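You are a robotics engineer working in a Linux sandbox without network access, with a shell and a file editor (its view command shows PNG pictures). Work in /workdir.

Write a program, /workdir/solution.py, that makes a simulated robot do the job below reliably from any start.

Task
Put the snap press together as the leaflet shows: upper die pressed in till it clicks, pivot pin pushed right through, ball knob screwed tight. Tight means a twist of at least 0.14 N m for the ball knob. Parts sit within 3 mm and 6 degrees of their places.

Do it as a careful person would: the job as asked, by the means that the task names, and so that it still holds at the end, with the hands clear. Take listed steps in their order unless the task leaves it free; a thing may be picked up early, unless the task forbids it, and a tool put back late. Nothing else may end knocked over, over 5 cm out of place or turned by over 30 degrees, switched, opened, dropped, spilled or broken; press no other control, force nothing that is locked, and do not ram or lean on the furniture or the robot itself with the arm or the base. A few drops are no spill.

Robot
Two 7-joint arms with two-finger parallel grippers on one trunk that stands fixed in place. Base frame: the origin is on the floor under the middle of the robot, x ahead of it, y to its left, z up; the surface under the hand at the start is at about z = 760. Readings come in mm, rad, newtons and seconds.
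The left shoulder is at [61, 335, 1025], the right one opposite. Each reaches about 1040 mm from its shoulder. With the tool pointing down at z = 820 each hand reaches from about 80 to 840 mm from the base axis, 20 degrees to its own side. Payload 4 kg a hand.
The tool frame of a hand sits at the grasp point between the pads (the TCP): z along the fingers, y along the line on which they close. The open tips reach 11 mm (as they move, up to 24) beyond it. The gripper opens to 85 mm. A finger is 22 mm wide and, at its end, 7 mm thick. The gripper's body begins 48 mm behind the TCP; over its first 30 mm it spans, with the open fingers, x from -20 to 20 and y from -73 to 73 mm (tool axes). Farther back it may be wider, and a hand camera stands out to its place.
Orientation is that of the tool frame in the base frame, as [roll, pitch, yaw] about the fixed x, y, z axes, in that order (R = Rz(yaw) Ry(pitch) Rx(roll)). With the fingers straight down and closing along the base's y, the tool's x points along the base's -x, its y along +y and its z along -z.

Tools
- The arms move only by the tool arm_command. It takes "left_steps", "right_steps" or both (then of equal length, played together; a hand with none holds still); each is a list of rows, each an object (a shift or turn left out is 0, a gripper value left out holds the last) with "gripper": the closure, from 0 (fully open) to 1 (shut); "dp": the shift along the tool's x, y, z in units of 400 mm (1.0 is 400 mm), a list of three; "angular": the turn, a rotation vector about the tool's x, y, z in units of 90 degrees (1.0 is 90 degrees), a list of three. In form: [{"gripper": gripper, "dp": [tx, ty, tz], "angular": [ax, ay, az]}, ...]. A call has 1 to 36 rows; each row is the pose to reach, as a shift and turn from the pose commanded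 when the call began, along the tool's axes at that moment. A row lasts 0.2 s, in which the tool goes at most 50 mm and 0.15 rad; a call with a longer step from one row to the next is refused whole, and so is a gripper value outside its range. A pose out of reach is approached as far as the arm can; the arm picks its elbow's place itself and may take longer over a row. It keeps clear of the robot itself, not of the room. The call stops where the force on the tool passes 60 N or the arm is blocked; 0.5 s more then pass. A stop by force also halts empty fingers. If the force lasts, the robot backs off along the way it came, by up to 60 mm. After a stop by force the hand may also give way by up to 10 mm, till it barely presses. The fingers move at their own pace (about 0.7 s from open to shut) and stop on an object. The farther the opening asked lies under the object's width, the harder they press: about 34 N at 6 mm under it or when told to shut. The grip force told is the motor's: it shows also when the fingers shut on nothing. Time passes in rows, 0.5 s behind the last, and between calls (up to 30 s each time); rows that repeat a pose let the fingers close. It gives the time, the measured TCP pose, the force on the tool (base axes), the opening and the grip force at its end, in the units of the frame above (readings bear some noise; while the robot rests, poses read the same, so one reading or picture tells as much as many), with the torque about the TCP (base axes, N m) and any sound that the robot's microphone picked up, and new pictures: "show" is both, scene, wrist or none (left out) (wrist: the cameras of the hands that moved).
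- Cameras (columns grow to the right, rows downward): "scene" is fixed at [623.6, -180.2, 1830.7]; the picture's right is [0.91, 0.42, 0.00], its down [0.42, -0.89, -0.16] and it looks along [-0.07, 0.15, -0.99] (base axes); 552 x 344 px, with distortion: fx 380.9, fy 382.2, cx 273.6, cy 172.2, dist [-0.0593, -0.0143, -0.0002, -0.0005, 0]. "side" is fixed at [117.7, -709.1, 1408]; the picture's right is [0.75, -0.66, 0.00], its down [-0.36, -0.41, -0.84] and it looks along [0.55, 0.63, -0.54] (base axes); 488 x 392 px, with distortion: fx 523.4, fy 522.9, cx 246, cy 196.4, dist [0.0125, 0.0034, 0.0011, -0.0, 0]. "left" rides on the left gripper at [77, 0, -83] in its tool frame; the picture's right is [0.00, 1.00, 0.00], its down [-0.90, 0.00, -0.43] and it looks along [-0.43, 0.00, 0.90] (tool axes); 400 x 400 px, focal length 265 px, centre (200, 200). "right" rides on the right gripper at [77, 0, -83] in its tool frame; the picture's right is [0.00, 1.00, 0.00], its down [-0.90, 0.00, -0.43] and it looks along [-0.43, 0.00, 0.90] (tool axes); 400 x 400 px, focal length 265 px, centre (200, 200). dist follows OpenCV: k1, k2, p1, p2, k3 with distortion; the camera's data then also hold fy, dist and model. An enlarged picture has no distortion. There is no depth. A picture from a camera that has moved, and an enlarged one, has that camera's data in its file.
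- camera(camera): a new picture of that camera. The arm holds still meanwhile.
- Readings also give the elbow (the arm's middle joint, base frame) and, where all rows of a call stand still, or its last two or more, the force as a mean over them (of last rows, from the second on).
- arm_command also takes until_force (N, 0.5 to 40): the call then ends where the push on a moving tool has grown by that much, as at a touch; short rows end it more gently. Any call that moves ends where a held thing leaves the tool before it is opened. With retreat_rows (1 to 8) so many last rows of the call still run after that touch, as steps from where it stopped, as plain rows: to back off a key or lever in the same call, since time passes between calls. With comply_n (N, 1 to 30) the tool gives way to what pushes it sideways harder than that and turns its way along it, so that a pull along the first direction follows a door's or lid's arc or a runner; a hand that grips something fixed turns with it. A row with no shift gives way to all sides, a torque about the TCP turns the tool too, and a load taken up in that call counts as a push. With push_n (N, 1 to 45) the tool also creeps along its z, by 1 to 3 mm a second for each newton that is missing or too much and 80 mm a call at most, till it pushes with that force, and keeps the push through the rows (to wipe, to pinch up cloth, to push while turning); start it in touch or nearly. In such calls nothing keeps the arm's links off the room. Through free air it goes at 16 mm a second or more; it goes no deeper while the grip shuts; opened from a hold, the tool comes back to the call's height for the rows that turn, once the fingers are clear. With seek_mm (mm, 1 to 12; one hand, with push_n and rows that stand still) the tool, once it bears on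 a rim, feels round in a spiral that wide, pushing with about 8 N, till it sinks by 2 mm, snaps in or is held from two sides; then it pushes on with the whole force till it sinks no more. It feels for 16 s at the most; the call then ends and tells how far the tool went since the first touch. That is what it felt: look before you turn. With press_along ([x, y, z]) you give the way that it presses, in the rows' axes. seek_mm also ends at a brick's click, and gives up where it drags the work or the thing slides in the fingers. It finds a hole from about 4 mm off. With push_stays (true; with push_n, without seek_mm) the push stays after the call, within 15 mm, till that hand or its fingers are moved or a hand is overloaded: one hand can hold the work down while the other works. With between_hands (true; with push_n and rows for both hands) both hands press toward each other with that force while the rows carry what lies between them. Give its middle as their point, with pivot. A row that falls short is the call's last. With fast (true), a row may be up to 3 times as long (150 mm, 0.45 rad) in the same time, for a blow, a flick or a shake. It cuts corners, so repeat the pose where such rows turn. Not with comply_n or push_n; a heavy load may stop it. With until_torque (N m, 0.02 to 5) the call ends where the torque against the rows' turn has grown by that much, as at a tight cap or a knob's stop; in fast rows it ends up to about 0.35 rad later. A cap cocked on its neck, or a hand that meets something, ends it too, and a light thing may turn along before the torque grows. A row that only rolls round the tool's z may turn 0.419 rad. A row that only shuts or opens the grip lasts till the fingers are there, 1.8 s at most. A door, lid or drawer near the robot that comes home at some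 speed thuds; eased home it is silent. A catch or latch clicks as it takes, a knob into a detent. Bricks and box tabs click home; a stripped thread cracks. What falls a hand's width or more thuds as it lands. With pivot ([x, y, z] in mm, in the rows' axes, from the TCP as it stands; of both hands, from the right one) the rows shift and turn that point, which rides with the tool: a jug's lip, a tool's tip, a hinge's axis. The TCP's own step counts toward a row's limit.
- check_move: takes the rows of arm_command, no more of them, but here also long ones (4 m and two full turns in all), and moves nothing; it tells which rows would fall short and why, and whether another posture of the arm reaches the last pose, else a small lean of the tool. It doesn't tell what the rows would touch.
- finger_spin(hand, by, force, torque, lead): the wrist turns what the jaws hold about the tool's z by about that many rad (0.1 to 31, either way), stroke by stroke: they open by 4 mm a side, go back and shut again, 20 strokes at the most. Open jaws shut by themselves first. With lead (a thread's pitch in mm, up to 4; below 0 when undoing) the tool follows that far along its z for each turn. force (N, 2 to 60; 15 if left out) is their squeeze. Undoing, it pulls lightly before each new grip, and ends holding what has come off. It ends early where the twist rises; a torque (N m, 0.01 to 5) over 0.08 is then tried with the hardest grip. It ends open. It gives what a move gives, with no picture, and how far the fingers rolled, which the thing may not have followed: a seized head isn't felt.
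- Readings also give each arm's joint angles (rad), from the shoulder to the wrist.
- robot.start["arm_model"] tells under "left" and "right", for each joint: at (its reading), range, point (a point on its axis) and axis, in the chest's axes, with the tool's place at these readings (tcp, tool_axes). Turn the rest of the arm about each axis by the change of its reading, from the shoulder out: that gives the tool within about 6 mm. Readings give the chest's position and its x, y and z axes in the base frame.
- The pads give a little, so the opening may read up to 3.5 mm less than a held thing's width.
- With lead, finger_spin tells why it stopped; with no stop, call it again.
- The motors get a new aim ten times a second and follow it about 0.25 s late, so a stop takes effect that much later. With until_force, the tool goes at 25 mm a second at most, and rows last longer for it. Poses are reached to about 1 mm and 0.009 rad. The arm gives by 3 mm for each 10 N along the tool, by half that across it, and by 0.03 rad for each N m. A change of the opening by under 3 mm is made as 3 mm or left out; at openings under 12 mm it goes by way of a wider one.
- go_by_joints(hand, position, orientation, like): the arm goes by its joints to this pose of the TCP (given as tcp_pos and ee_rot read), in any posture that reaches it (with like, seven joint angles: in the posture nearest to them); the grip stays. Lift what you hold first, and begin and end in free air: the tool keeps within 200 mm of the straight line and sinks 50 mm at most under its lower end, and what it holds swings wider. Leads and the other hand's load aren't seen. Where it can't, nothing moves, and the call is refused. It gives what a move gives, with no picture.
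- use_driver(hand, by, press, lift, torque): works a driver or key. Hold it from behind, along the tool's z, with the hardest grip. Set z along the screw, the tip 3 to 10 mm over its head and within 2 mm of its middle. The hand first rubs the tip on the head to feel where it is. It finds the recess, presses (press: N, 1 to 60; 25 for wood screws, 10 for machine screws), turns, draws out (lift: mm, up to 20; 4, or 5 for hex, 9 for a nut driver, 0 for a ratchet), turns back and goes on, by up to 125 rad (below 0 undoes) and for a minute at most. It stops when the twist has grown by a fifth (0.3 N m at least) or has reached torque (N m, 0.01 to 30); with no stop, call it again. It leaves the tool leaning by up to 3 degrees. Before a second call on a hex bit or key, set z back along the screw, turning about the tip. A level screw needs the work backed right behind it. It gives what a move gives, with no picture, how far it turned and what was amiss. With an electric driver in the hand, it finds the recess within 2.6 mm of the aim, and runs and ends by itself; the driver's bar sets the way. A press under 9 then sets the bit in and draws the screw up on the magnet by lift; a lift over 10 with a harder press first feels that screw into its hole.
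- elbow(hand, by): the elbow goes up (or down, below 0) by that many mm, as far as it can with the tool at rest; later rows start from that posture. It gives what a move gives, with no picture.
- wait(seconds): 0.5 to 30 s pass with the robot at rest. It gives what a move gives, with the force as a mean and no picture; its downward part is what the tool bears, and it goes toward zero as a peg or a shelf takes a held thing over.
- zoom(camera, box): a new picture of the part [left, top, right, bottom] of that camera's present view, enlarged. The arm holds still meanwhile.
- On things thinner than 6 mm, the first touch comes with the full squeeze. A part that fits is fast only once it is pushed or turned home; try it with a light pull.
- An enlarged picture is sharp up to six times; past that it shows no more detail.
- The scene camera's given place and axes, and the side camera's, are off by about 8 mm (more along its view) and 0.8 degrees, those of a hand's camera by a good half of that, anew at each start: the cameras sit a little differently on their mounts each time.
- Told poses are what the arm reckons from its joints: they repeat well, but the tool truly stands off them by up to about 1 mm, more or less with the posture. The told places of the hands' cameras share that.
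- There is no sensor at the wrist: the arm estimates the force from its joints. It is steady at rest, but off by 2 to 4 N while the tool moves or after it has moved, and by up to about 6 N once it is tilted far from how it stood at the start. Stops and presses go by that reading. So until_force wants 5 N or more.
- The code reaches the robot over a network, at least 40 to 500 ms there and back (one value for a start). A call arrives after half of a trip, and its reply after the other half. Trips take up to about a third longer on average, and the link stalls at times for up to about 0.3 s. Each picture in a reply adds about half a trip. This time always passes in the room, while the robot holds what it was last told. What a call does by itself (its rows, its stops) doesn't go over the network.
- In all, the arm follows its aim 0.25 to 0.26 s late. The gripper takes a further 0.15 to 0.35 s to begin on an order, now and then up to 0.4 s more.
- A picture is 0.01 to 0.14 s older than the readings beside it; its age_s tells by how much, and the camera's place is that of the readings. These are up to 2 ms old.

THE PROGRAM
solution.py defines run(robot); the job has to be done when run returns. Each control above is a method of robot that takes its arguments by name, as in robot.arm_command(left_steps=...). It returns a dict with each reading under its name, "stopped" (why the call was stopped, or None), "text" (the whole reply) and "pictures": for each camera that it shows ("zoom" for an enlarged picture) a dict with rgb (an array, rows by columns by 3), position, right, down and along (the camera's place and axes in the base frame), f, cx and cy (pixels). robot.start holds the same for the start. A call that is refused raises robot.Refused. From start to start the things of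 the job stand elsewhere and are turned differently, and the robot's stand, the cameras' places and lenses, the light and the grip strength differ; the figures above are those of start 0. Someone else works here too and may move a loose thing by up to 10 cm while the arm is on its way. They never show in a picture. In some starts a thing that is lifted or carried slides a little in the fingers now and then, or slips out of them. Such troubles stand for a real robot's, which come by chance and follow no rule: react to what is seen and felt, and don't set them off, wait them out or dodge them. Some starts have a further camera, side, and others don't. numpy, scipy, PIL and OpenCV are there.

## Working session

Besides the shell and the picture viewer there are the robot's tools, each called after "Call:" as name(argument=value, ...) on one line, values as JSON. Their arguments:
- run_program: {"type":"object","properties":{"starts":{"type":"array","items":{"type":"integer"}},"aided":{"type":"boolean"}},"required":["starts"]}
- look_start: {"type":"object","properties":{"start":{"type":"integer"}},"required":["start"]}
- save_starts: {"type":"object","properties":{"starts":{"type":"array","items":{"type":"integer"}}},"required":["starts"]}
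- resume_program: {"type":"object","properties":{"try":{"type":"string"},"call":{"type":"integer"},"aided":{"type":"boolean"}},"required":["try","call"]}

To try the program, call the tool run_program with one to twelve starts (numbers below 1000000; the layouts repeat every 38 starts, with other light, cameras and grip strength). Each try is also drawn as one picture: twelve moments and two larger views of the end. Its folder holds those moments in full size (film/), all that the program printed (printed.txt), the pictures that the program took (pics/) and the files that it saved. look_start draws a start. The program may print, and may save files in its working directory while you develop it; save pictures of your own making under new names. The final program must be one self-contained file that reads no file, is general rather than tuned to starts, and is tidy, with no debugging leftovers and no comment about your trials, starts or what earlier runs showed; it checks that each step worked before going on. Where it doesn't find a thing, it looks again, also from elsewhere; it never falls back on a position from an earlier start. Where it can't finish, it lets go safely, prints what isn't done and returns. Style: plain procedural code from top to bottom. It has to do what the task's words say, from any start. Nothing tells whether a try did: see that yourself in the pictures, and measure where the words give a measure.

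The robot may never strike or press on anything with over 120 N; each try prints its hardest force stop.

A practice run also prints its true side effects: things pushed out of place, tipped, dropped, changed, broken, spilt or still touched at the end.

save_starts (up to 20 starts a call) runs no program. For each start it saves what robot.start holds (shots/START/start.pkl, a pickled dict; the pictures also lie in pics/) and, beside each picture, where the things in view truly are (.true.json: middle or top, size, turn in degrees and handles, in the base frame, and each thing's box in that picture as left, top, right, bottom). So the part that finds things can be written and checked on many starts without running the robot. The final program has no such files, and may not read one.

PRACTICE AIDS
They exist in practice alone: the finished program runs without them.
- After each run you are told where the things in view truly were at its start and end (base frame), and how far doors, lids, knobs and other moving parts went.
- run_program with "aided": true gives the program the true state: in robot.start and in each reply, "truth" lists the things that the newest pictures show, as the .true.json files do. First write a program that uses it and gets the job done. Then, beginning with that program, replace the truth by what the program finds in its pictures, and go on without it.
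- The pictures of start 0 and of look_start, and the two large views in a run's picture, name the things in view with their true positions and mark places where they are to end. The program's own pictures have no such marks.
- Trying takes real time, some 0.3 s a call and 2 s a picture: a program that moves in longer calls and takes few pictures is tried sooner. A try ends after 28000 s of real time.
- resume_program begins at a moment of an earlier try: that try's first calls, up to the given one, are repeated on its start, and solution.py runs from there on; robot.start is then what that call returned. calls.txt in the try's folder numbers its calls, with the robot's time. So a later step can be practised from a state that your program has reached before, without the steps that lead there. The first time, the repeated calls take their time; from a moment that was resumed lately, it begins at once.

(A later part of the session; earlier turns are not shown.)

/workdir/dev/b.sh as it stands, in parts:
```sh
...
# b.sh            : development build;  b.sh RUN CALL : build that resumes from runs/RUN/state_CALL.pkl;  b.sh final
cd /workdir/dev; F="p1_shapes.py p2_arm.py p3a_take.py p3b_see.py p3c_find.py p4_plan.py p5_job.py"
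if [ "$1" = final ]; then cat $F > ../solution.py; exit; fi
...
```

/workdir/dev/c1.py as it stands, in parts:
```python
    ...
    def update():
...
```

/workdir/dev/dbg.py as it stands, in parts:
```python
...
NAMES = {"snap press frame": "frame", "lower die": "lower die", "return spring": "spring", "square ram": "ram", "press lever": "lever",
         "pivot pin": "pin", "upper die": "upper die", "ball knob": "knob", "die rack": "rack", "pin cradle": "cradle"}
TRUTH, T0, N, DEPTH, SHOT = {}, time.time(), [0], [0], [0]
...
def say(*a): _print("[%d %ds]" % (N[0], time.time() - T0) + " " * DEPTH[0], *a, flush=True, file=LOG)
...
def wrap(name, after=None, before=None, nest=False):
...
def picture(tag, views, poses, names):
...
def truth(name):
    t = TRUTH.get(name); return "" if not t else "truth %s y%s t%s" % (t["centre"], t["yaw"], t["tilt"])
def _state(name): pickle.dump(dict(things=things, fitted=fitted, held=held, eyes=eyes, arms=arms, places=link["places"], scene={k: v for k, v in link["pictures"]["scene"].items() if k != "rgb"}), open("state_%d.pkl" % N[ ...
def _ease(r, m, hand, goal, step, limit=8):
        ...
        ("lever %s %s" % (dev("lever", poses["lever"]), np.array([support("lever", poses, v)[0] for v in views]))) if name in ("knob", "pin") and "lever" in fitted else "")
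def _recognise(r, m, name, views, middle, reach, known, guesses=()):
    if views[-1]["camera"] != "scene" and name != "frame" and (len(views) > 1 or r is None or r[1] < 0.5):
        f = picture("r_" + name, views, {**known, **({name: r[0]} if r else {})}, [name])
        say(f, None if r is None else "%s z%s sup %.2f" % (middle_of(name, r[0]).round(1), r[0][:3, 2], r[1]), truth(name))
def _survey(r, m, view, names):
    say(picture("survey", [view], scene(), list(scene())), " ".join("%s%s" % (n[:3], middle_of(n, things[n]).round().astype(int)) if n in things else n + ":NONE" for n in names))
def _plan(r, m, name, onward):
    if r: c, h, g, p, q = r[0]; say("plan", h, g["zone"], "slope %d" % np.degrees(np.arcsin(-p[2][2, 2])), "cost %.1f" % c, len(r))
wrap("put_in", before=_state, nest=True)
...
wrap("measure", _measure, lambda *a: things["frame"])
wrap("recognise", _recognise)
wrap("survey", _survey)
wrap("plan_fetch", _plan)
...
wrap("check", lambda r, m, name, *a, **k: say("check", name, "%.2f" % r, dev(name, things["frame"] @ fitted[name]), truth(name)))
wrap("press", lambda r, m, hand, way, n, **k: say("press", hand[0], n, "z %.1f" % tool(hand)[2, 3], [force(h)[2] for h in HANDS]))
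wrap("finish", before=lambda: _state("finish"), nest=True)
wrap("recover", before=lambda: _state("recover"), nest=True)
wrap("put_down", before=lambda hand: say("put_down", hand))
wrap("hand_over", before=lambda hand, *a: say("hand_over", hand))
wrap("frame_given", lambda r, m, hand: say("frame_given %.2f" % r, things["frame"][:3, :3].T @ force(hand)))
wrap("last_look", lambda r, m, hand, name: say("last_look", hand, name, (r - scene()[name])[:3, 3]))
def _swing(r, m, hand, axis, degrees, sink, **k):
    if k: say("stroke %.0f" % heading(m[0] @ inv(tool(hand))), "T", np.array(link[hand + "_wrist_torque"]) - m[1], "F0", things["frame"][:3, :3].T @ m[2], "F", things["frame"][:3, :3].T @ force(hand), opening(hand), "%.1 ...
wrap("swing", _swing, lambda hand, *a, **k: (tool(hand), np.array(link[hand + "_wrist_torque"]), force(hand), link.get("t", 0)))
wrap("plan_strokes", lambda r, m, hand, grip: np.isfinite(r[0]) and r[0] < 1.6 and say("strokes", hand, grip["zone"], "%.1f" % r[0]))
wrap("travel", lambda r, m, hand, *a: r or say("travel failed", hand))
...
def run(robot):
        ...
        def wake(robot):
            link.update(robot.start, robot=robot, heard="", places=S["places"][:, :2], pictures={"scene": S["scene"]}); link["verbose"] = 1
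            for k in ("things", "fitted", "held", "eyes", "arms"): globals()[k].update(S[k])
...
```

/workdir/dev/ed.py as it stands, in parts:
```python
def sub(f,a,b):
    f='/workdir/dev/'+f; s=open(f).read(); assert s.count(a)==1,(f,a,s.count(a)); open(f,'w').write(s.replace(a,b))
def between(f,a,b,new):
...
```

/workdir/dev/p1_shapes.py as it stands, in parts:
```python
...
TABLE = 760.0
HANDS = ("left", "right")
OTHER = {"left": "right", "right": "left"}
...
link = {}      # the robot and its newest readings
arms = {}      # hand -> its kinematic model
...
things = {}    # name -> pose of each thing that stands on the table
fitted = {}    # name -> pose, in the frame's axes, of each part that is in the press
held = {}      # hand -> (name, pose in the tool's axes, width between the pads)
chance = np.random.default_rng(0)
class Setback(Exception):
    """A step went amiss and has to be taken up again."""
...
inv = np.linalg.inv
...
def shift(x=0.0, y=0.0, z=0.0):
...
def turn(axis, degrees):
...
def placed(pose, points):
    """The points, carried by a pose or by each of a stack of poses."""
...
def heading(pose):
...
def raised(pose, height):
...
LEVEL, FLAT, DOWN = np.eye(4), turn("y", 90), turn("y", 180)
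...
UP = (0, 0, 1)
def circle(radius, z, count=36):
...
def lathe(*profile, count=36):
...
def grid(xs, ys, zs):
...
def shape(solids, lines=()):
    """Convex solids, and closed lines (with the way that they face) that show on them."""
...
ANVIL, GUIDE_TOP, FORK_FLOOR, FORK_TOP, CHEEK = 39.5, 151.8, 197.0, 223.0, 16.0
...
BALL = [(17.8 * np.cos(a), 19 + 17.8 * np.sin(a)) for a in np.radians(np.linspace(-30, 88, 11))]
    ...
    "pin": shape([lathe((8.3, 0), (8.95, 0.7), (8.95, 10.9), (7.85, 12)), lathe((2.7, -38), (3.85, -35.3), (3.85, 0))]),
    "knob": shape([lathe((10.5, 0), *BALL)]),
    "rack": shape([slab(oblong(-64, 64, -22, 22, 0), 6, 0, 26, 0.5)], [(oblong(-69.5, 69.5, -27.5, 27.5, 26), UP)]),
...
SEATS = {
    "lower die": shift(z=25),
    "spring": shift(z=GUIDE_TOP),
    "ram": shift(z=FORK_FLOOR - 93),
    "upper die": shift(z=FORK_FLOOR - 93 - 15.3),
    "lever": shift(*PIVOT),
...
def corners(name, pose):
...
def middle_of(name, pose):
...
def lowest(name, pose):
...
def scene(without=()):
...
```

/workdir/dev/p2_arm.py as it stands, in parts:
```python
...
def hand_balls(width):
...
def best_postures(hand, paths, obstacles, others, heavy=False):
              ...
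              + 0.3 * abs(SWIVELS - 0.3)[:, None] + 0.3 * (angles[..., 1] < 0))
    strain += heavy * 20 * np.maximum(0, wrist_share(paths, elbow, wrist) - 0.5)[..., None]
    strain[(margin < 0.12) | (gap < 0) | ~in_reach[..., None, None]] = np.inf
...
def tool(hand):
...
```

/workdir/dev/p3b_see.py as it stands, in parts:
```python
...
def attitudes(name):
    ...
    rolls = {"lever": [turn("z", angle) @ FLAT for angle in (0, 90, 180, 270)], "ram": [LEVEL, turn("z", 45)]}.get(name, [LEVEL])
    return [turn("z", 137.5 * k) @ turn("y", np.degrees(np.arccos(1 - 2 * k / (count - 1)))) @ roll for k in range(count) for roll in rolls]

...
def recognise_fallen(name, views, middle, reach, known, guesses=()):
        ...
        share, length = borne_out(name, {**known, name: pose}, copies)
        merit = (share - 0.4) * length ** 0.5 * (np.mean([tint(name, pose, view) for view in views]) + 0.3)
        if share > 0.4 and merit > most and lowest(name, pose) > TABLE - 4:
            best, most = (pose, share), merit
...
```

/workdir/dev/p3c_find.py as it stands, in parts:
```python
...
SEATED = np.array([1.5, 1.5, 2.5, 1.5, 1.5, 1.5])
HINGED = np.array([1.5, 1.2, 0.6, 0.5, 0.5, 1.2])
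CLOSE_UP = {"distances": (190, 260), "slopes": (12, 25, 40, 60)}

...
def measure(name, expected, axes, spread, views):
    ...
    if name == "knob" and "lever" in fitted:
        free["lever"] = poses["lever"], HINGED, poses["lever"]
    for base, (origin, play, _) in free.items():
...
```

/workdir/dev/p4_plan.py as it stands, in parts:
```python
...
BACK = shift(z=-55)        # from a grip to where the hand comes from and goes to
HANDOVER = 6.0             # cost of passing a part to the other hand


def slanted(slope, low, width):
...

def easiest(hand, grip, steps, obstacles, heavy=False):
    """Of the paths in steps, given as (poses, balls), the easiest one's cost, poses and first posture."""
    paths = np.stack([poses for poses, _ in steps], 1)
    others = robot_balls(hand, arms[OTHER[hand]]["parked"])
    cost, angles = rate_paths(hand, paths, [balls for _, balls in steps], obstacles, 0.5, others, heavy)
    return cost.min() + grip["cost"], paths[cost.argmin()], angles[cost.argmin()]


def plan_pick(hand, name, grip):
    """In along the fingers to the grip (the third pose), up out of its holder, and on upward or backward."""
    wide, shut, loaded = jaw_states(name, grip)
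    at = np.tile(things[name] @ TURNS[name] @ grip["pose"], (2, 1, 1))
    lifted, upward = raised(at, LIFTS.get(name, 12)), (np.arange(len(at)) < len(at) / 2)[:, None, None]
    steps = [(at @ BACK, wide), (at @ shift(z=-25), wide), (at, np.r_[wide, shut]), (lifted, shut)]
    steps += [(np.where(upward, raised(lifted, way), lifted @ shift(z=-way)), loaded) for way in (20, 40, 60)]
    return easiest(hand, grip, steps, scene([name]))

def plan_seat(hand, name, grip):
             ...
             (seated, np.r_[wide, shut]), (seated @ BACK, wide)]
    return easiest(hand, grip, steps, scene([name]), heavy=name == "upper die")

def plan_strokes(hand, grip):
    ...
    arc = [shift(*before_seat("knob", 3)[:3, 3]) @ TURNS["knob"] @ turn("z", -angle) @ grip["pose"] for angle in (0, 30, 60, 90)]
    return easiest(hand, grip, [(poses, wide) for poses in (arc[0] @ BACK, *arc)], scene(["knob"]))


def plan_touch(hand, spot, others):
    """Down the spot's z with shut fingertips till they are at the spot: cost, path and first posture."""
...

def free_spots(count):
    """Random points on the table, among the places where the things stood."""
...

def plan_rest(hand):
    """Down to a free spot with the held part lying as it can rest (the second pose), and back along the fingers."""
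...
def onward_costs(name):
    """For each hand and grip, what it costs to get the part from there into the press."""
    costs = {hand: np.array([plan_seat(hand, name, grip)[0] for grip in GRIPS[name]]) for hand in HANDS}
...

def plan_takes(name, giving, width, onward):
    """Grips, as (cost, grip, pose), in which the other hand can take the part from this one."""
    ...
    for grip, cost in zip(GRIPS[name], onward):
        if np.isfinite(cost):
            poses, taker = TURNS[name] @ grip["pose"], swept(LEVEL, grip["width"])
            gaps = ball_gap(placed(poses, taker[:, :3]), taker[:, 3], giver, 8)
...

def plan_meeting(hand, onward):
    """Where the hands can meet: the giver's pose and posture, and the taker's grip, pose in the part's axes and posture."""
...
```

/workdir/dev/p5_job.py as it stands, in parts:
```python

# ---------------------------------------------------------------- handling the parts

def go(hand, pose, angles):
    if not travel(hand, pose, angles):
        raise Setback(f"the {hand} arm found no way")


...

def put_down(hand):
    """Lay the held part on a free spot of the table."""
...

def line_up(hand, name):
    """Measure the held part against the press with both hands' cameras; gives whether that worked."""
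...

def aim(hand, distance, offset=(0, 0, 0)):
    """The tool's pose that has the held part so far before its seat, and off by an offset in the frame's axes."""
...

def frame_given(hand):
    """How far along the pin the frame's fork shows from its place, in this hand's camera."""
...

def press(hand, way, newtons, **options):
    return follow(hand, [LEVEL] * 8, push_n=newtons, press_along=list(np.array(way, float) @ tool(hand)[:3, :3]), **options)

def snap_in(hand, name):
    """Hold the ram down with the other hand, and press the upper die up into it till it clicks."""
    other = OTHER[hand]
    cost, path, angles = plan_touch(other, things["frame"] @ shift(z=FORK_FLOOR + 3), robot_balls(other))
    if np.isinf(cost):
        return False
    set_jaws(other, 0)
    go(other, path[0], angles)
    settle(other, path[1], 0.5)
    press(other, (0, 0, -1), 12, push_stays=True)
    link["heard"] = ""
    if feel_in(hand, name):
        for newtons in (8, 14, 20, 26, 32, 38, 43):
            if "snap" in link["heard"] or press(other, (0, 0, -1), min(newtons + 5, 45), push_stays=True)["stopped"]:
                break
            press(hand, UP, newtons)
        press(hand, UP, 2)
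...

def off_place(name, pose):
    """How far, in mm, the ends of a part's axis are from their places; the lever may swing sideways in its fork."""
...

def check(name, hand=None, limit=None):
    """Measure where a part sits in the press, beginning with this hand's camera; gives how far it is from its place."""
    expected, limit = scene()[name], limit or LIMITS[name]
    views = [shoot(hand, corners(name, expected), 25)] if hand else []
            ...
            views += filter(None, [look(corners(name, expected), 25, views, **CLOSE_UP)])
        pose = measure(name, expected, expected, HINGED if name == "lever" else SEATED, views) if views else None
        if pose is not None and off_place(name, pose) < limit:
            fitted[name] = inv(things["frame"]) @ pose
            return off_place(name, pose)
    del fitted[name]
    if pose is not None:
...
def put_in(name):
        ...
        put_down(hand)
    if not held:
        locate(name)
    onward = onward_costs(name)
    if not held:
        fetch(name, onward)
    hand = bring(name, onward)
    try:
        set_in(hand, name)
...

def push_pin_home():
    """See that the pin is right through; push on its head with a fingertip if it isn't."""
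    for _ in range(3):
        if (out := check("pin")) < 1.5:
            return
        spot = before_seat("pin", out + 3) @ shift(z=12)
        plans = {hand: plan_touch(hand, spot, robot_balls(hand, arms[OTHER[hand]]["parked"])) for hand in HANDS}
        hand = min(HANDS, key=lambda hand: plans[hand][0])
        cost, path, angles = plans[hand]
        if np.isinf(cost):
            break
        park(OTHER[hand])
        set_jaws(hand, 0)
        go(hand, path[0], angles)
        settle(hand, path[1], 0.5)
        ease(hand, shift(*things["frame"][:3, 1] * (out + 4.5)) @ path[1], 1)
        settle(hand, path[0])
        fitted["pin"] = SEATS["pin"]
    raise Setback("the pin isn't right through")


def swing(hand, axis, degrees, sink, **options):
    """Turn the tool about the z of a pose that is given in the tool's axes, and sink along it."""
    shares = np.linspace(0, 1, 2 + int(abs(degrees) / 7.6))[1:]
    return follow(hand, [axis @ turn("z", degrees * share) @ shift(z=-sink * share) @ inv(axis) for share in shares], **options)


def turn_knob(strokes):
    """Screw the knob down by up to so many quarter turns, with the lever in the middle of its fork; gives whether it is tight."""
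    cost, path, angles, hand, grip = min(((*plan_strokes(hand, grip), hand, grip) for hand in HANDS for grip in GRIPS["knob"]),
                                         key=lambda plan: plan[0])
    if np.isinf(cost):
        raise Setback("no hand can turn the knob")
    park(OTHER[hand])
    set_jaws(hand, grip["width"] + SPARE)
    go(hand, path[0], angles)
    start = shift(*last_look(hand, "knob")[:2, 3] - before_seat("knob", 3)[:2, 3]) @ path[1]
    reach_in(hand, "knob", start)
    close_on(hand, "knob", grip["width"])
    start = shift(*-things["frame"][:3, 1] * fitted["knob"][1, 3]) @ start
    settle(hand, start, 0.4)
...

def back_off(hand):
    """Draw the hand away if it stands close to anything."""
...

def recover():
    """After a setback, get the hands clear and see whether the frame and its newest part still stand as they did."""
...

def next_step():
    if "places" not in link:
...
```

```bash
cd /workdir/dev; cat > /tmp/e2.py <<'E'
import sys; sys.path.insert(0,'/workdir/dev')
from ed import *
f='p3b_see.py'
sub(f,'''    return [turn("z", 137.5 * k) @ turn("y", np.degrees(np.arccos(1 - 2 * k / (count - 1)))) @ roll for k in range(count) for roll in rolls]''',
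'''    tilts = np.degrees(np.arccos(np.linspace(1, 0 if name == "spring" else -1, count)))
    return [turn("z", 137.5 * k) @ turn("y", tilt) @ roll for k, tilt in enumerate(tilts) for roll in rolls]''')
sub(f,'''        merit = (share - 0.4) * length ** 0.5 * (np.mean([tint(name, pose, view) for view in views]) + 0.3)
        if share > 0.4 and merit > most and lowest(name, pose) > TABLE - 4:''','''        colour = np.mean([tint(name, pose, view) for view in views])
        merit = (share - 0.4) * length ** 0.5 * (colour + 0.3)
        if merit > most and colour > 0.1 and lowest(name, pose) > TABLE - 4:''')
sub('p1_shapes.py','''    "knob": shape([lathe((10.5, 0), *BALL)]),''','''    "knob": shape([lathe((10.5, 0), *BALL)], [(circle(10.5, 0), (0, 0, -1))]),''')
sub('p2_arm.py','heavy * 20 *','heavy * 100 *')

f='p3c_find.py'
sub(f,'''HINGED = np.array([1.5, 1.2, 0.6, 0.5, 0.5, 1.2])
''','''FORKED = np.array([1.5, 1.2, 0.6, 0.5, 0.5, 1.2])
PINNED = np.array([0.4, 1.2, 0.4, 0.5, 0.5, 1.2])
''')
sub(f,'''        free["lever"] = poses["lever"], HINGED, poses["lever"]''','''        seat = things["frame"] @ SEATS["lever"]
        free["lever"] = seat, PINNED, seat''')

f='p4_plan.py'
sub(f,'''HANDOVER = 6.0             # cost of passing a part to the other hand
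''','''HANDOVER = 6.0             # cost of passing a part to the other hand
RELAY = 16.0               # cost of laying a part down and taking it anew
''')
sub(f,'''def easiest(hand, grip, steps, obstacles, heavy=False):
    """Of the paths in steps, given as (poses, balls), the easiest one's cost, poses and first posture."""
    paths = np.stack([poses for poses, _ in steps], 1)
    others = robot_balls(hand, arms[OTHER[hand]]["parked"])
    cost, angles = rate_paths(hand, paths, [balls for _, balls in steps], obstacles, 0.5, others, heavy)
    return cost.min() + grip["cost"], paths[cost.argmin()], angles[cost.argmin()]


def plan_pick(hand, name, grip):
    """In along the fingers to the grip (the third pose), up out of its holder, and on upward or backward."""
    wide, shut, loaded = jaw_states(name, grip)
    at = np.tile(things[name] @ TURNS[name] @ grip["pose"], (2, 1, 1))
''','''def present_grip(hand):
    return {"pose": inv(held[hand][1]), "width": held[hand][2], "cost": 0}


def rated(hand, grip, steps, obstacles, heavy=False):
    """The paths in steps, given as (poses, balls), as plans: (cost, poses, first posture)."""
    paths = np.stack([poses for poses, _ in steps], 1)
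    others = robot_balls(hand, arms[OTHER[hand]]["parked"])
    costs, angles = rate_paths(hand, paths, [balls for _, balls in steps], obstacles, 0.5, others, heavy)
    return list(zip(costs + grip["cost"], paths, angles))


def easiest(plans):
    return min(plans, key=lambda plan: plan[0])


def plan_pick(hand, name, pose, grip):
    """In along the fingers to the grip (the third pose), up out of its holder, and on upward or backward."""
    wide, shut, loaded = jaw_states(name, grip)
    at = np.tile(pose @ TURNS[name] @ grip["pose"], (2, 1, 1))
''')
sub(f,'''    return easiest(hand, grip, steps, scene([name]))''','''    return easiest(rated(hand, grip, steps, scene([name])))''')
sub(f,'''    return easiest(hand, grip, steps, scene([name]), heavy=name == "upper die")''','''    return easiest(rated(hand, grip, steps, scene([name]), heavy=name == "upper die"))''')
sub(f,'''    return easiest(hand, grip, [(poses, wide) for poses in (arc[0] @ BACK, *arc)], scene(["knob"]))''','''    return easiest(rated(hand, grip, [(poses, wide) for poses in (arc[0] @ BACK, *arc)], scene(["knob"])))''')
between(f,'def plan_touch(','def free_spots(','''def plan_touch(hand, spots, others, heavy=False):
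    """Down along a spot's z with shut fingertips till they are at the spot (the second pose)."""
    tips = [shift(x=(11 * np.sin(np.radians(slope)) - 6.5 * np.cos(np.radians(slope))) * (slope < 90)) @ slanted(slope, 0, 0) @ turn("z", flip)
            for slope in (90, 70, 50, 35, 20) for flip in (0, 180)]
    tips = np.array([turn("z", side) @ pose for pose in tips for side in range(0, 360, 15)])
    paths = np.concatenate([np.stack([spot @ shift(z=40) @ tips, spot @ tips], 1) for spot in spots])
    costs, angles = rate_paths(hand, paths, [hand_balls(0)] * 2, scene(), 1.5, others, heavy)
    return easiest(zip(costs, paths, angles))


''')
between(f,'def plan_rest(','def plan_takes(','''def plan_rest(hand, onward=None):
    """Down to a free spot with the held part lying as it can rest (the second pose), and back along the fingers.

    Given the onward costs, the spot is one where the part is easily taken again.
    """
    name, carried, _ = held[hand]
    grip = present_grip(hand)
    wide, _, loaded = jaw_states(name, grip)
    tilts = [rest[0] @ twirl for rest in LOOKS[name][1] for twirl in TURNS[name][::max(1, len(TURNS[name]) // 12)]]
    rests = np.array([laid(name, tilt, 0.5) @ grip["pose"] for tilt in tilts])
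    drops = np.maximum(0, TABLE + 3 - (placed(rests, wide[:, :3])[..., 2] - wide[:, 3]).min(1))
    rests = [raised(rest, drop) for rest, drop in zip(rests, drops) if drop < drops.min() + 5]
    at = np.array([shift(*spot) @ turn("z", chance.uniform(0, 360)) @ rests[chance.integers(len(rests))] for spot in free_spots(2000)])
    lifted = {other: raised(pose, 100) for other, pose in scene().items()}
    gaps = room_gap(placed(raised(at, 100), loaded[:, :3]), loaded[:, 3], lifted)
    at = at[gaps >= min(25, np.quantile(gaps, 0.97))]
    plans = rated(hand, grip, [(raised(at, 50), loaded), (at, wide), (at @ BACK, wide)], scene())
    best = easiest(plans)
    if onward:
        plans = [(cost + min([plan[0] for plan in plan_fetch(name, path[1] @ carried, onward, np.inf)] + [99]), path, angles)
                 for cost, path, angles in [plan for plan in plans if plan[0] < best[0] + 2][:10]]
    return easiest(plans or [best])


def onward_costs(name):
    """For each hand and grip, how much more than the least it costs to get the part from there into the press."""
    costs = {hand: np.array([plan_seat(hand, name, grip)[0] for grip in GRIPS[name]]) for hand in HANDS}
    passing = np.array([[HANDOVER + a["cost"] if a["zone"] != b["zone"] else np.inf for b in GRIPS[name]] for a in GRIPS[name]])
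    for hand in HANDS * 2:
        costs[hand] = np.minimum(costs[hand], (passing + costs[OTHER[hand]]).min(1))
    return costs


def plan_fetch(name, pose, onward, relay):
    """The ways to pick the part up, best first, as (cost, hand, grip, path, posture); relay is the cost by way of the table."""
    plans = []
    for hand in HANDS:
        for grip, rest in zip(GRIPS[name], np.minimum(onward[hand], relay)):
            if np.isfinite(rest):
                cost, path, angles = plan_pick(hand, name, pose, grip)
                plans.append((cost + rest, hand, grip, path, angles))
    return sorted((plan for plan in plans if np.isfinite(plan[0])), key=lambda plan: plan[0])


''')
sub(f,'''how much more than the least it costs''','''what it costs''')
sub(f,'''def plan_takes(name, giving, width, onward):''','''def plan_takes(name, giving, width, onward, budget):''')
sub(f,'''        if np.isfinite(cost):
            poses, taker''','''        if cost + HANDOVER < budget:
            poses, taker''')
between(f,'def plan_meeting(',None,'''def plan_meeting(hand, onward, budget):
    """Where the hands can meet low over the table, if that leads on for less than the budget.

    Gives the giver's pose and posture, and the taker's grip, its pose in the part's axes and its posture; or None.
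    """
    name, carried, width = held[hand]
    other, giving = OTHER[hand], inv(carried)
    takes = plan_takes(name, giving, width, onward[other], budget)
    if not takes:
        return None
    count = 5000
    parts = np.tile(LEVEL, (count, 1, 1))
    parts[:, :3, :3] = Rotation.from_quat(chance.normal(0, 1, (count, 4))).as_matrix()
    parts[:, :3, 3] = np.c_[free_spots(count), TABLE + 40 + 240 * chance.random(count) ** 2]
    parts = parts @ shift(*-middle_of(name, LEVEL))
    picks = (chance.random(count) ** 2 * len(takes)).astype(int)
    gives, grabs = parts @ giving, parts @ np.array([takes[k][2] for k in picks])
    good = np.flatnonzero((gives[:, 2, 2] < 0.3) & (grabs[:, 2, 2] < 0.3))
    give_cost, give_angles = rate_paths(hand, np.stack([gives, gives @ BACK], 1)[good], [tool_balls(hand)] * 2, scene(), 18,
                                        robot_balls(hand, arms[other]["parked"]))
    grab_paths = np.stack([grabs @ BACK, grabs], 1)[good]
    cost = give_cost + rate_paths(other, grab_paths, [hand_balls(40)] * 2, scene(), 18, robot_balls(other, arms[hand]["parked"]))[0]
    cost += [takes[k][0] for k in picks[good]] + (parts[good, 2, 3] - TABLE) / 60
    for k in np.argsort(cost)[:30]:
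        angles, strain = best_postures(other, grab_paths[k:k + 1], scene(), robot_balls(other, give_angles[k]))
        if np.isfinite(cost[k] + strain[0]):
            return gives[good[k]], give_angles[k], *takes[picks[good[k]]][1:], angles[0]
    return None
''')

f='p5_job.py'
between(f,'def put_down(','def line_up(','''def press(hand, way, newtons, move=LEVEL, **options):
    return follow(hand, [move] * 8, push_n=newtons, press_along=list(np.array(way, float) @ tool(hand)[:3, :3]), **options)


def hold_down(hand, spots, newtons, others):
    """Press straight down on one of the spots with shut fingertips, and stay so; gives whether the hand could get there."""
    cost, path, angles = plan_touch(hand, spots, others, heavy=newtons > 20)
    if np.isinf(cost):
        return False
    set_jaws(hand, 0)
    go(hand, path[0], angles)
    settle(hand, path[1], 0.5)
    unloaded = force(hand)
    press(hand, (0, 0, -1), newtons, push_stays=True)
    sideways = (force(hand) - unloaded) * (1, 1, 0)
    press(hand, (0, 0, -1), newtons, shift(*sideways / 3 @ tool(hand)[:3, :3]), push_stays=True)
    return True


def put_down(hand, onward=None):
    """Lay the held part on a free spot of the table."""
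    park(OTHER[hand])
    cost, path, angles = plan_rest(hand, onward)
    if np.isinf(cost):
        raise Setback(f"there is no place to lay the {held[hand][0]} down")
    go(hand, path[0], angles)
    ease(hand, raised(path[1], -1), 4)
    name, carried, _ = held[hand]
    things[name] = tool(hand) @ carried
    let_go(hand)


def steady_rest(hand):
    """A lever that lies askew between its rest's posts may be wedged there: hold the rest down with this hand."""
    if "rest" not in things:
        return False
    lever = inv(things["rest"]) @ things["lever"]
    if not (5 < lowest("lever", lever) < 12 and 2.5 < abs(heading(lever)) < 177.5):
        return False
    others = robot_balls(hand)
    others = np.r_[others, part_balls("lever", things["lever"])]
    spots = [things["rest"] @ shift(*spot) for spot in grid((-30, 0, 30), (-24, 24), 11)]
    return hold_down(hand, spots, 10, np.r_[others, others + (0, 0, LIFTS["lever"], 0)])


def fetch(name, onward, relay):
    """Pick the part up in a grip that leads on into the press."""
    for _, hand, grip, path, angles in plan_fetch(name, things[name], onward, relay)[:4]:
        park(OTHER[hand])
        set_jaws(hand, grip["width"] + SPARE)
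        if travel(hand, path[0], angles):
            break
    else:
        raise Setback(f"no hand can take the {name} where it is")
    pose = last_look(hand, name)
    path = pose @ inv(things[name]) @ path
    reach_in(hand, name, path[2])
    steadied = name == "lever" and steady_rest(OTHER[hand])
    close_on(hand, name, grip["width"])
    del things[name]
    held[hand] = name, inv(path[2]) @ pose, grip["width"]
    glide(hand, path[3], 4)
    if steadied:
        settle(OTHER[hand], raised(tool(OTHER[hand]), LIFTS[name]) @ BACK)
        park(OTHER[hand])
    glide(hand, path[-1], 8)


def hand_over(hand, give, give_angles, grip, take, take_angles):
    """Pass the held part to the other hand."""
    other, name = OTHER[hand], held[hand][0]
    go(hand, give, give_angles)
    set_jaws(other, grip["width"] + SPARE)
    go(other, tool(hand) @ held[hand][1] @ take @ BACK, take_angles)
    views = [shoot(camera, corners(name, tool(hand) @ held[hand][1]), 15) for camera in (hand, other)]
    if not measure_held(hand, views):
        raise Setback(f"the {name} doesn't show in the hand as it should")
    pose = as_told(views[1], tool(hand) @ held[hand][1])
    reach_in(other, name, pose @ take)
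    close_on(other, name, grip["width"])
    held[other] = name, inv(take), grip["width"]
    let_go(hand)


def bring(name):
    """Get the part to just before its seat, by way of the other hand or the table if need be; gives the hand that has it."""
    onward = onward_costs(name)
    relay = min(costs.min() for costs in onward.values()) + RELAY
    for _ in range(6):
        if not held:
            locate(name)
            fetch(name, onward, relay)
        hand = next(iter(held))
        park(OTHER[hand])
        cost, path, angles = plan_seat(hand, name, present_grip(hand))
        if meeting := plan_meeting(hand, onward, min(cost, relay)):
            hand_over(hand, *meeting)
        elif cost < relay:
            go(hand, path[0], angles)
            settle(hand, path[2])
            return hand
        else:
            put_down(hand, onward)
            relay += 3 * RELAY
    raise Setback(f"the hands can't bring the {name} to the press")


''')
between(f,'def aim(','def frame_given(','''def aim(hand, distance, offset=LEVEL):
    """The tool's pose that has the held part so far before its seat, and off by an offset in the seat's axes."""
    name, carried, _ = held[hand]
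    seat = before_seat(name, distance)
    angle = heading(inv(seat) @ tool(hand) @ carried)
    if name in ("ram", "lever"):
        angle = 360 / len(TURNS[name]) * round(angle * len(TURNS[name]) / 360)
    return seat @ offset @ turn("z", angle) @ inv(carried)


def feel_in(hand, name, offset=LEVEL):
    """Ease the held part into its seat, trying in a spiral if it meets the rim; gives whether it got there."""
    _, wait, clear, inside, end = WAYS[name]
    settle(hand, aim(hand, wait, offset), 0.4)
    if ease(hand, aim(hand, clear, offset), 3) > 2:
        return False
    square = name == "ram"
    for k in range(12 if square else 7):
        around = offset @ shift(*turn("z", 137.5 * k)[:3, 0] * k ** 0.5 * (0.35 if square else 0.65))
        around = around @ turn("z", square * ((k + 1) % 3 - 1) * (1.5 + k / 6))
        settle(hand, aim(hand, clear, around), 0.25)
        if ease(hand, aim(hand, inside, around), 1, 8 + square * k / 2) < 1.8:
            return ease(hand, aim(hand, end - 0.7, around), 2, 8 + square * 4) < 2.5
    return False


def seat_lever(hand, name):
    """Lower the lever into the fork clear of the back stop, then slide it back."""
    if not feel_in(hand, name, shift(x=-3.5)):
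        return False
    settle(hand, aim(hand, 0.4, shift(x=-3.5)), 0.4)
    settle(hand, aim(hand, 0.3), 0.25)
    return True


''')
between(f,'def press(hand, way, newtons, **options):','def off_place(','''def snap_in(hand, name):
    """Hold the ram down with the other hand, and press the upper die up into it till it clicks."""
    other = OTHER[hand]
    if not hold_down(other, [things["frame"] @ shift(z=FORK_FLOOR + 3)], 40, robot_balls(other)):
        return False
    link["heard"] = ""
    if feel_in(hand, name):
        for newtons in (12, 17, 22, 26, 30, 35):
            if "snap" in link["heard"] or tool(hand)[2, 3] > aim(hand, -2.5)[2, 3] or press(hand, UP, newtons)["stopped"]:
                break
        press(hand, UP, 2)
    settle(other, raised(tool(other), 45))
    return "snap" in link["heard"] and "pop" not in link["heard"]


''')
sub(f,'''gives how far it is from its place."""
    expected, limit = scene()[name], limit or LIMITS[name]''','''gives how far along its axis it stands out."""
    expected = scene()[name]''')
sub(f,'def check(name, hand=None, limit=None):','def check(name, hand=None):')
sub(f,'HINGED if name','FORKED if name')
sub(f,'''off_place(name, pose) < limit:''','''off_place(name, pose) < LIMITS[name]:''')
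sub(f,'''            return off_place(name, pose)
''','''            return (inv(before_seat(name, 0)) @ pose)[2, 3]
''')
sub(f,'''    if not held:
        locate(name)
    onward = onward_costs(name)
    if not held:
        fetch(name, onward)
    hand = bring(name, onward)
''','''    hand = bring(name)
''')
between(f,'def push_pin_home(','def back_off(','''def push_pin_home():
    """See that the pin is right through; push on its head with a fingertip if it isn't."""
    for allowed in (1.2, 1.6, 2, 2.4):
        if (out := check("pin")) < allowed:
            return
        spot = before_seat("pin", out + 3) @ shift(z=12)
        cost, path, angles, hand = easiest((*plan_touch(hand, [spot], robot_balls(hand, arms[OTHER[hand]]["parked"])), hand) for hand in HANDS)
        if np.isfinite(cost):
            park(OTHER[hand])
            set_jaws(hand, 0)
            go(hand, path[0], angles)
            settle(hand, path[1], 0.5)
            ease(hand, shift(*things["frame"][:3, 1] * (out + 4.5)) @ path[1], 1)
            settle(hand, path[0])
            fitted["pin"] = SEATS["pin"]
    raise Setback("the pin isn't right through")


def stroke(hand, start, grip, degrees, squeeze):
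    """Swing the open jaws back to start, shut them on the knob, turn it and open them; gives the twist that it bore at the end."""
    def arc(first, last):
        return [row(inv(tool(hand)) @ start @ inv(grip["pose"]) @ turn("z", -angle) @ shift(z=-angle / 150) @ grip["pose"])
                for angle in np.linspace(first, last, 2 + int(abs(last - first) / 7.6))[1:]]

    back = arc(heading(start @ inv(tool(hand))), 0)
    reply = call("arm_command", **{hand + "_steps": back + [{**back[-1], **jaws(grip["width"] - squeeze)}] * 2 + arc(0, degrees)})
    loaded, width = torque(hand), opening(hand)
    set_jaws(hand, grip["width"] + SPARE)
    if reply["stopped"] or abs(width - grip["width"]) > 3.5:
        raise Setback("the fingers lost the knob")
    borne, along = loaded - torque(hand), tool(hand)[:3, 2]
    return min(borne[2], borne @ along / along[2])


def turn_knob(squeeze):
    """Bring the lever to the middle of its fork, and screw the knob down till the fingers slip on it; gives whether it is tight."""
    cost, path, angles, hand, grip = easiest((*plan_strokes(hand, grip), hand, grip) for hand in HANDS for grip in GRIPS["knob"])
    if np.isinf(cost):
        raise Setback("no hand can turn the knob")
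    park(OTHER[hand])
    set_jaws(hand, grip["width"] + SPARE)
    go(hand, path[0], angles)
    start = shift(*last_look(hand, "knob")[:2, 3] - before_seat("knob", 3)[:2, 3]) @ path[1]
    reach_in(hand, "knob", start)
    close_on(hand, "knob", grip["width"])
    start = shift(*-things["frame"][:3, 1] * fitted["knob"][1, 3]) @ start
    settle(hand, start, 0.4)
    set_jaws(hand, grip["width"] + SPARE)
    fitted.update(lever=SEATS["lever"], knob=raised(SEATS["knob"], 2))
    firm = 0
    for _ in range(36):
        firm = (firm + 1) * (stroke(hand, start, grip, 20 if firm else 90, squeeze) > TIGHT)
        if firm == 3:
            break
    settle(hand, tool(hand) @ BACK)
    return check("knob", hand) < 1.5 and firm == 3


def finish():
    """Screw the knob tight, and see that this has neither worked the pin out nor left the lever askew."""
    push_pin_home()
    for squeeze, aside in ((4.5, 1.6), (6, 2.2), (9, 2.8)):
        tight = turn_knob(squeeze)
        push_pin_home()
        if tight and abs(fitted["knob"][1, 3]) < aside:
            return
    raise Setback("the knob isn't tight")


''')
between(f,'def recover(','def next_step(','''def frame_stands():
    """Measure the frame anew from two sides; gives whether it is about where it was."""
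    views, pose = [], things["frame"]
    for _ in range(2):
        views += filter(None, [look(corners("frame", pose)[::5], 30, views, (300, 380), (35, 50, 65))])
        if not views:
            return False
        pose = refined("frame", pose, views, scene(fitted), STANDING / 2)
    if borne_out("frame", {**scene(), "frame": pose}, views)[0] < 0.55:
        return False
    things["frame"] = pose
    return True


def recover():
    """After a setback, get the hands clear and see whether the frame and its newest part still stand as they did."""
    for hand in HANDS:
        back_off(hand)
    if not frame_stands():
        find_frame(clear_overview())
        frame_stands()
    if fitted:
        check(list(fitted)[-1])


''')
sub(f,'''# ---------------------------------------------------------------- handling the parts

''','''# ---------------------------------------------------------------- handling the parts

TIGHT = 0.2                # N m; the knob needs 0.14, and the reading is rough


''')
f='dbg.py'
between(f,'def _swing(','wrap("plan_strokes"','''wrap("stroke", lambda r, m, hand, start, grip, degrees, squeeze: say("stroke %d/%.1f twist %.2f" % (degrees, squeeze, r), link["heard"][-20:]) if r > 0.1 or link.get("verbose") else None)
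wrap("hold_down", lambda r, m, hand, spots, n, o: say("hold_down", hand, n, r, force(hand), "slope %d" % np.degrees(np.arcsin(-tool(hand)[2, 2]))))
wrap("novelties", lambda r, m, view: say("novelties", [p[:2].round() for p in r]))
def _examine(r, m, name, guess): say("examine", name, middle_of(name, guess).round(), r)
wrap("examine", _examine)
''')
between(f,'def _recognise(','def _survey(','''def _recognise(r, m, name, views, middle, reach, known, guesses=()):
    if views[-1]["camera"] != "scene" and name != "frame" and (len(views) > 1 or r[1] < 0.5):
        f = picture("r_" + name, views, {**known, **({name: r[0]} if r[1] else {})}, [name])
        say(f, None if not r[1] else "%s z%s sup %.2f" % (middle_of(name, r[0]).round(1), r[0][:3, 2], r[1]), truth(name))
''')
sub(f,'''wrap("recognise", _recognise)''','''wrap("recognise", _recognise)
wrap("recognise_fallen", _recognise)''')
sub(f,'''def _plan(r, m, name, onward):
    if r:''','''def _plan(r, m, name, pose, onward, relay):
    if r and np.isfinite(relay):''')
sub(f,'''wrap("survey", _survey)''','''wrap("survey_all", lambda r, m, view, names: _survey(r, m, view, list(scene())))
wrap("novelties", lambda r, m, view: _survey(r, m, view, list(scene())))''')
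sub(f,'lambda hand: say("put_down", hand)','lambda hand, *a: say("put_down", hand)')
sub(f,'lambda hand, *a: say("hand_over", hand)','lambda hand, give, *a: say("hand_over", hand, give[:3, 3].round())')
sub(f,'lambda r, m, hand, way, n, **k: say("press", hand[0], n, "z %.1f" % tool(hand)[2, 3], [force(h)[2] for h in HANDS])','lambda r, m, hand, way, n, *a, **k: say("press", hand[0], n, "z %.1f" % (tool(hand)[2, 3] - (aim(hand, 0)[2, 3] if hand in held else 0)), np.array([force(h)[2] for h in HANDS]))')
sub(f,'''places=link["places"], scene''','''places=link["places"], first=link["first view"], scene''')
sub(f,'''link["verbose"] = 1''','''link["verbose"] = 1; link["first view"] = S.get("first")''')
sub(f,'''"pin cradle": "cradle"}''','''"pin cradle": "cradle", "lever rest": "rest"}''')
E
python3 /tmp/e2.py; ./b.sh; grep -n "true_pose\|NAMES" x0.py | head
```

```text
7:NAMES = {"snap press frame": "frame", "lower die": "lower die", "return spring": "spring", "square ram": "ram", "press lever": "lever",
19:def true_pose(th):
20:    n = NAMES[th["name"]]; c = th["centre"]; P = shift(c[0], c[1], th["foot_top_z"][0]) @ turn("z", th["yaw"])
28:        if th["name"] in NAMES: things[NAMES[th["name"]]] = true_pose(th)
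```

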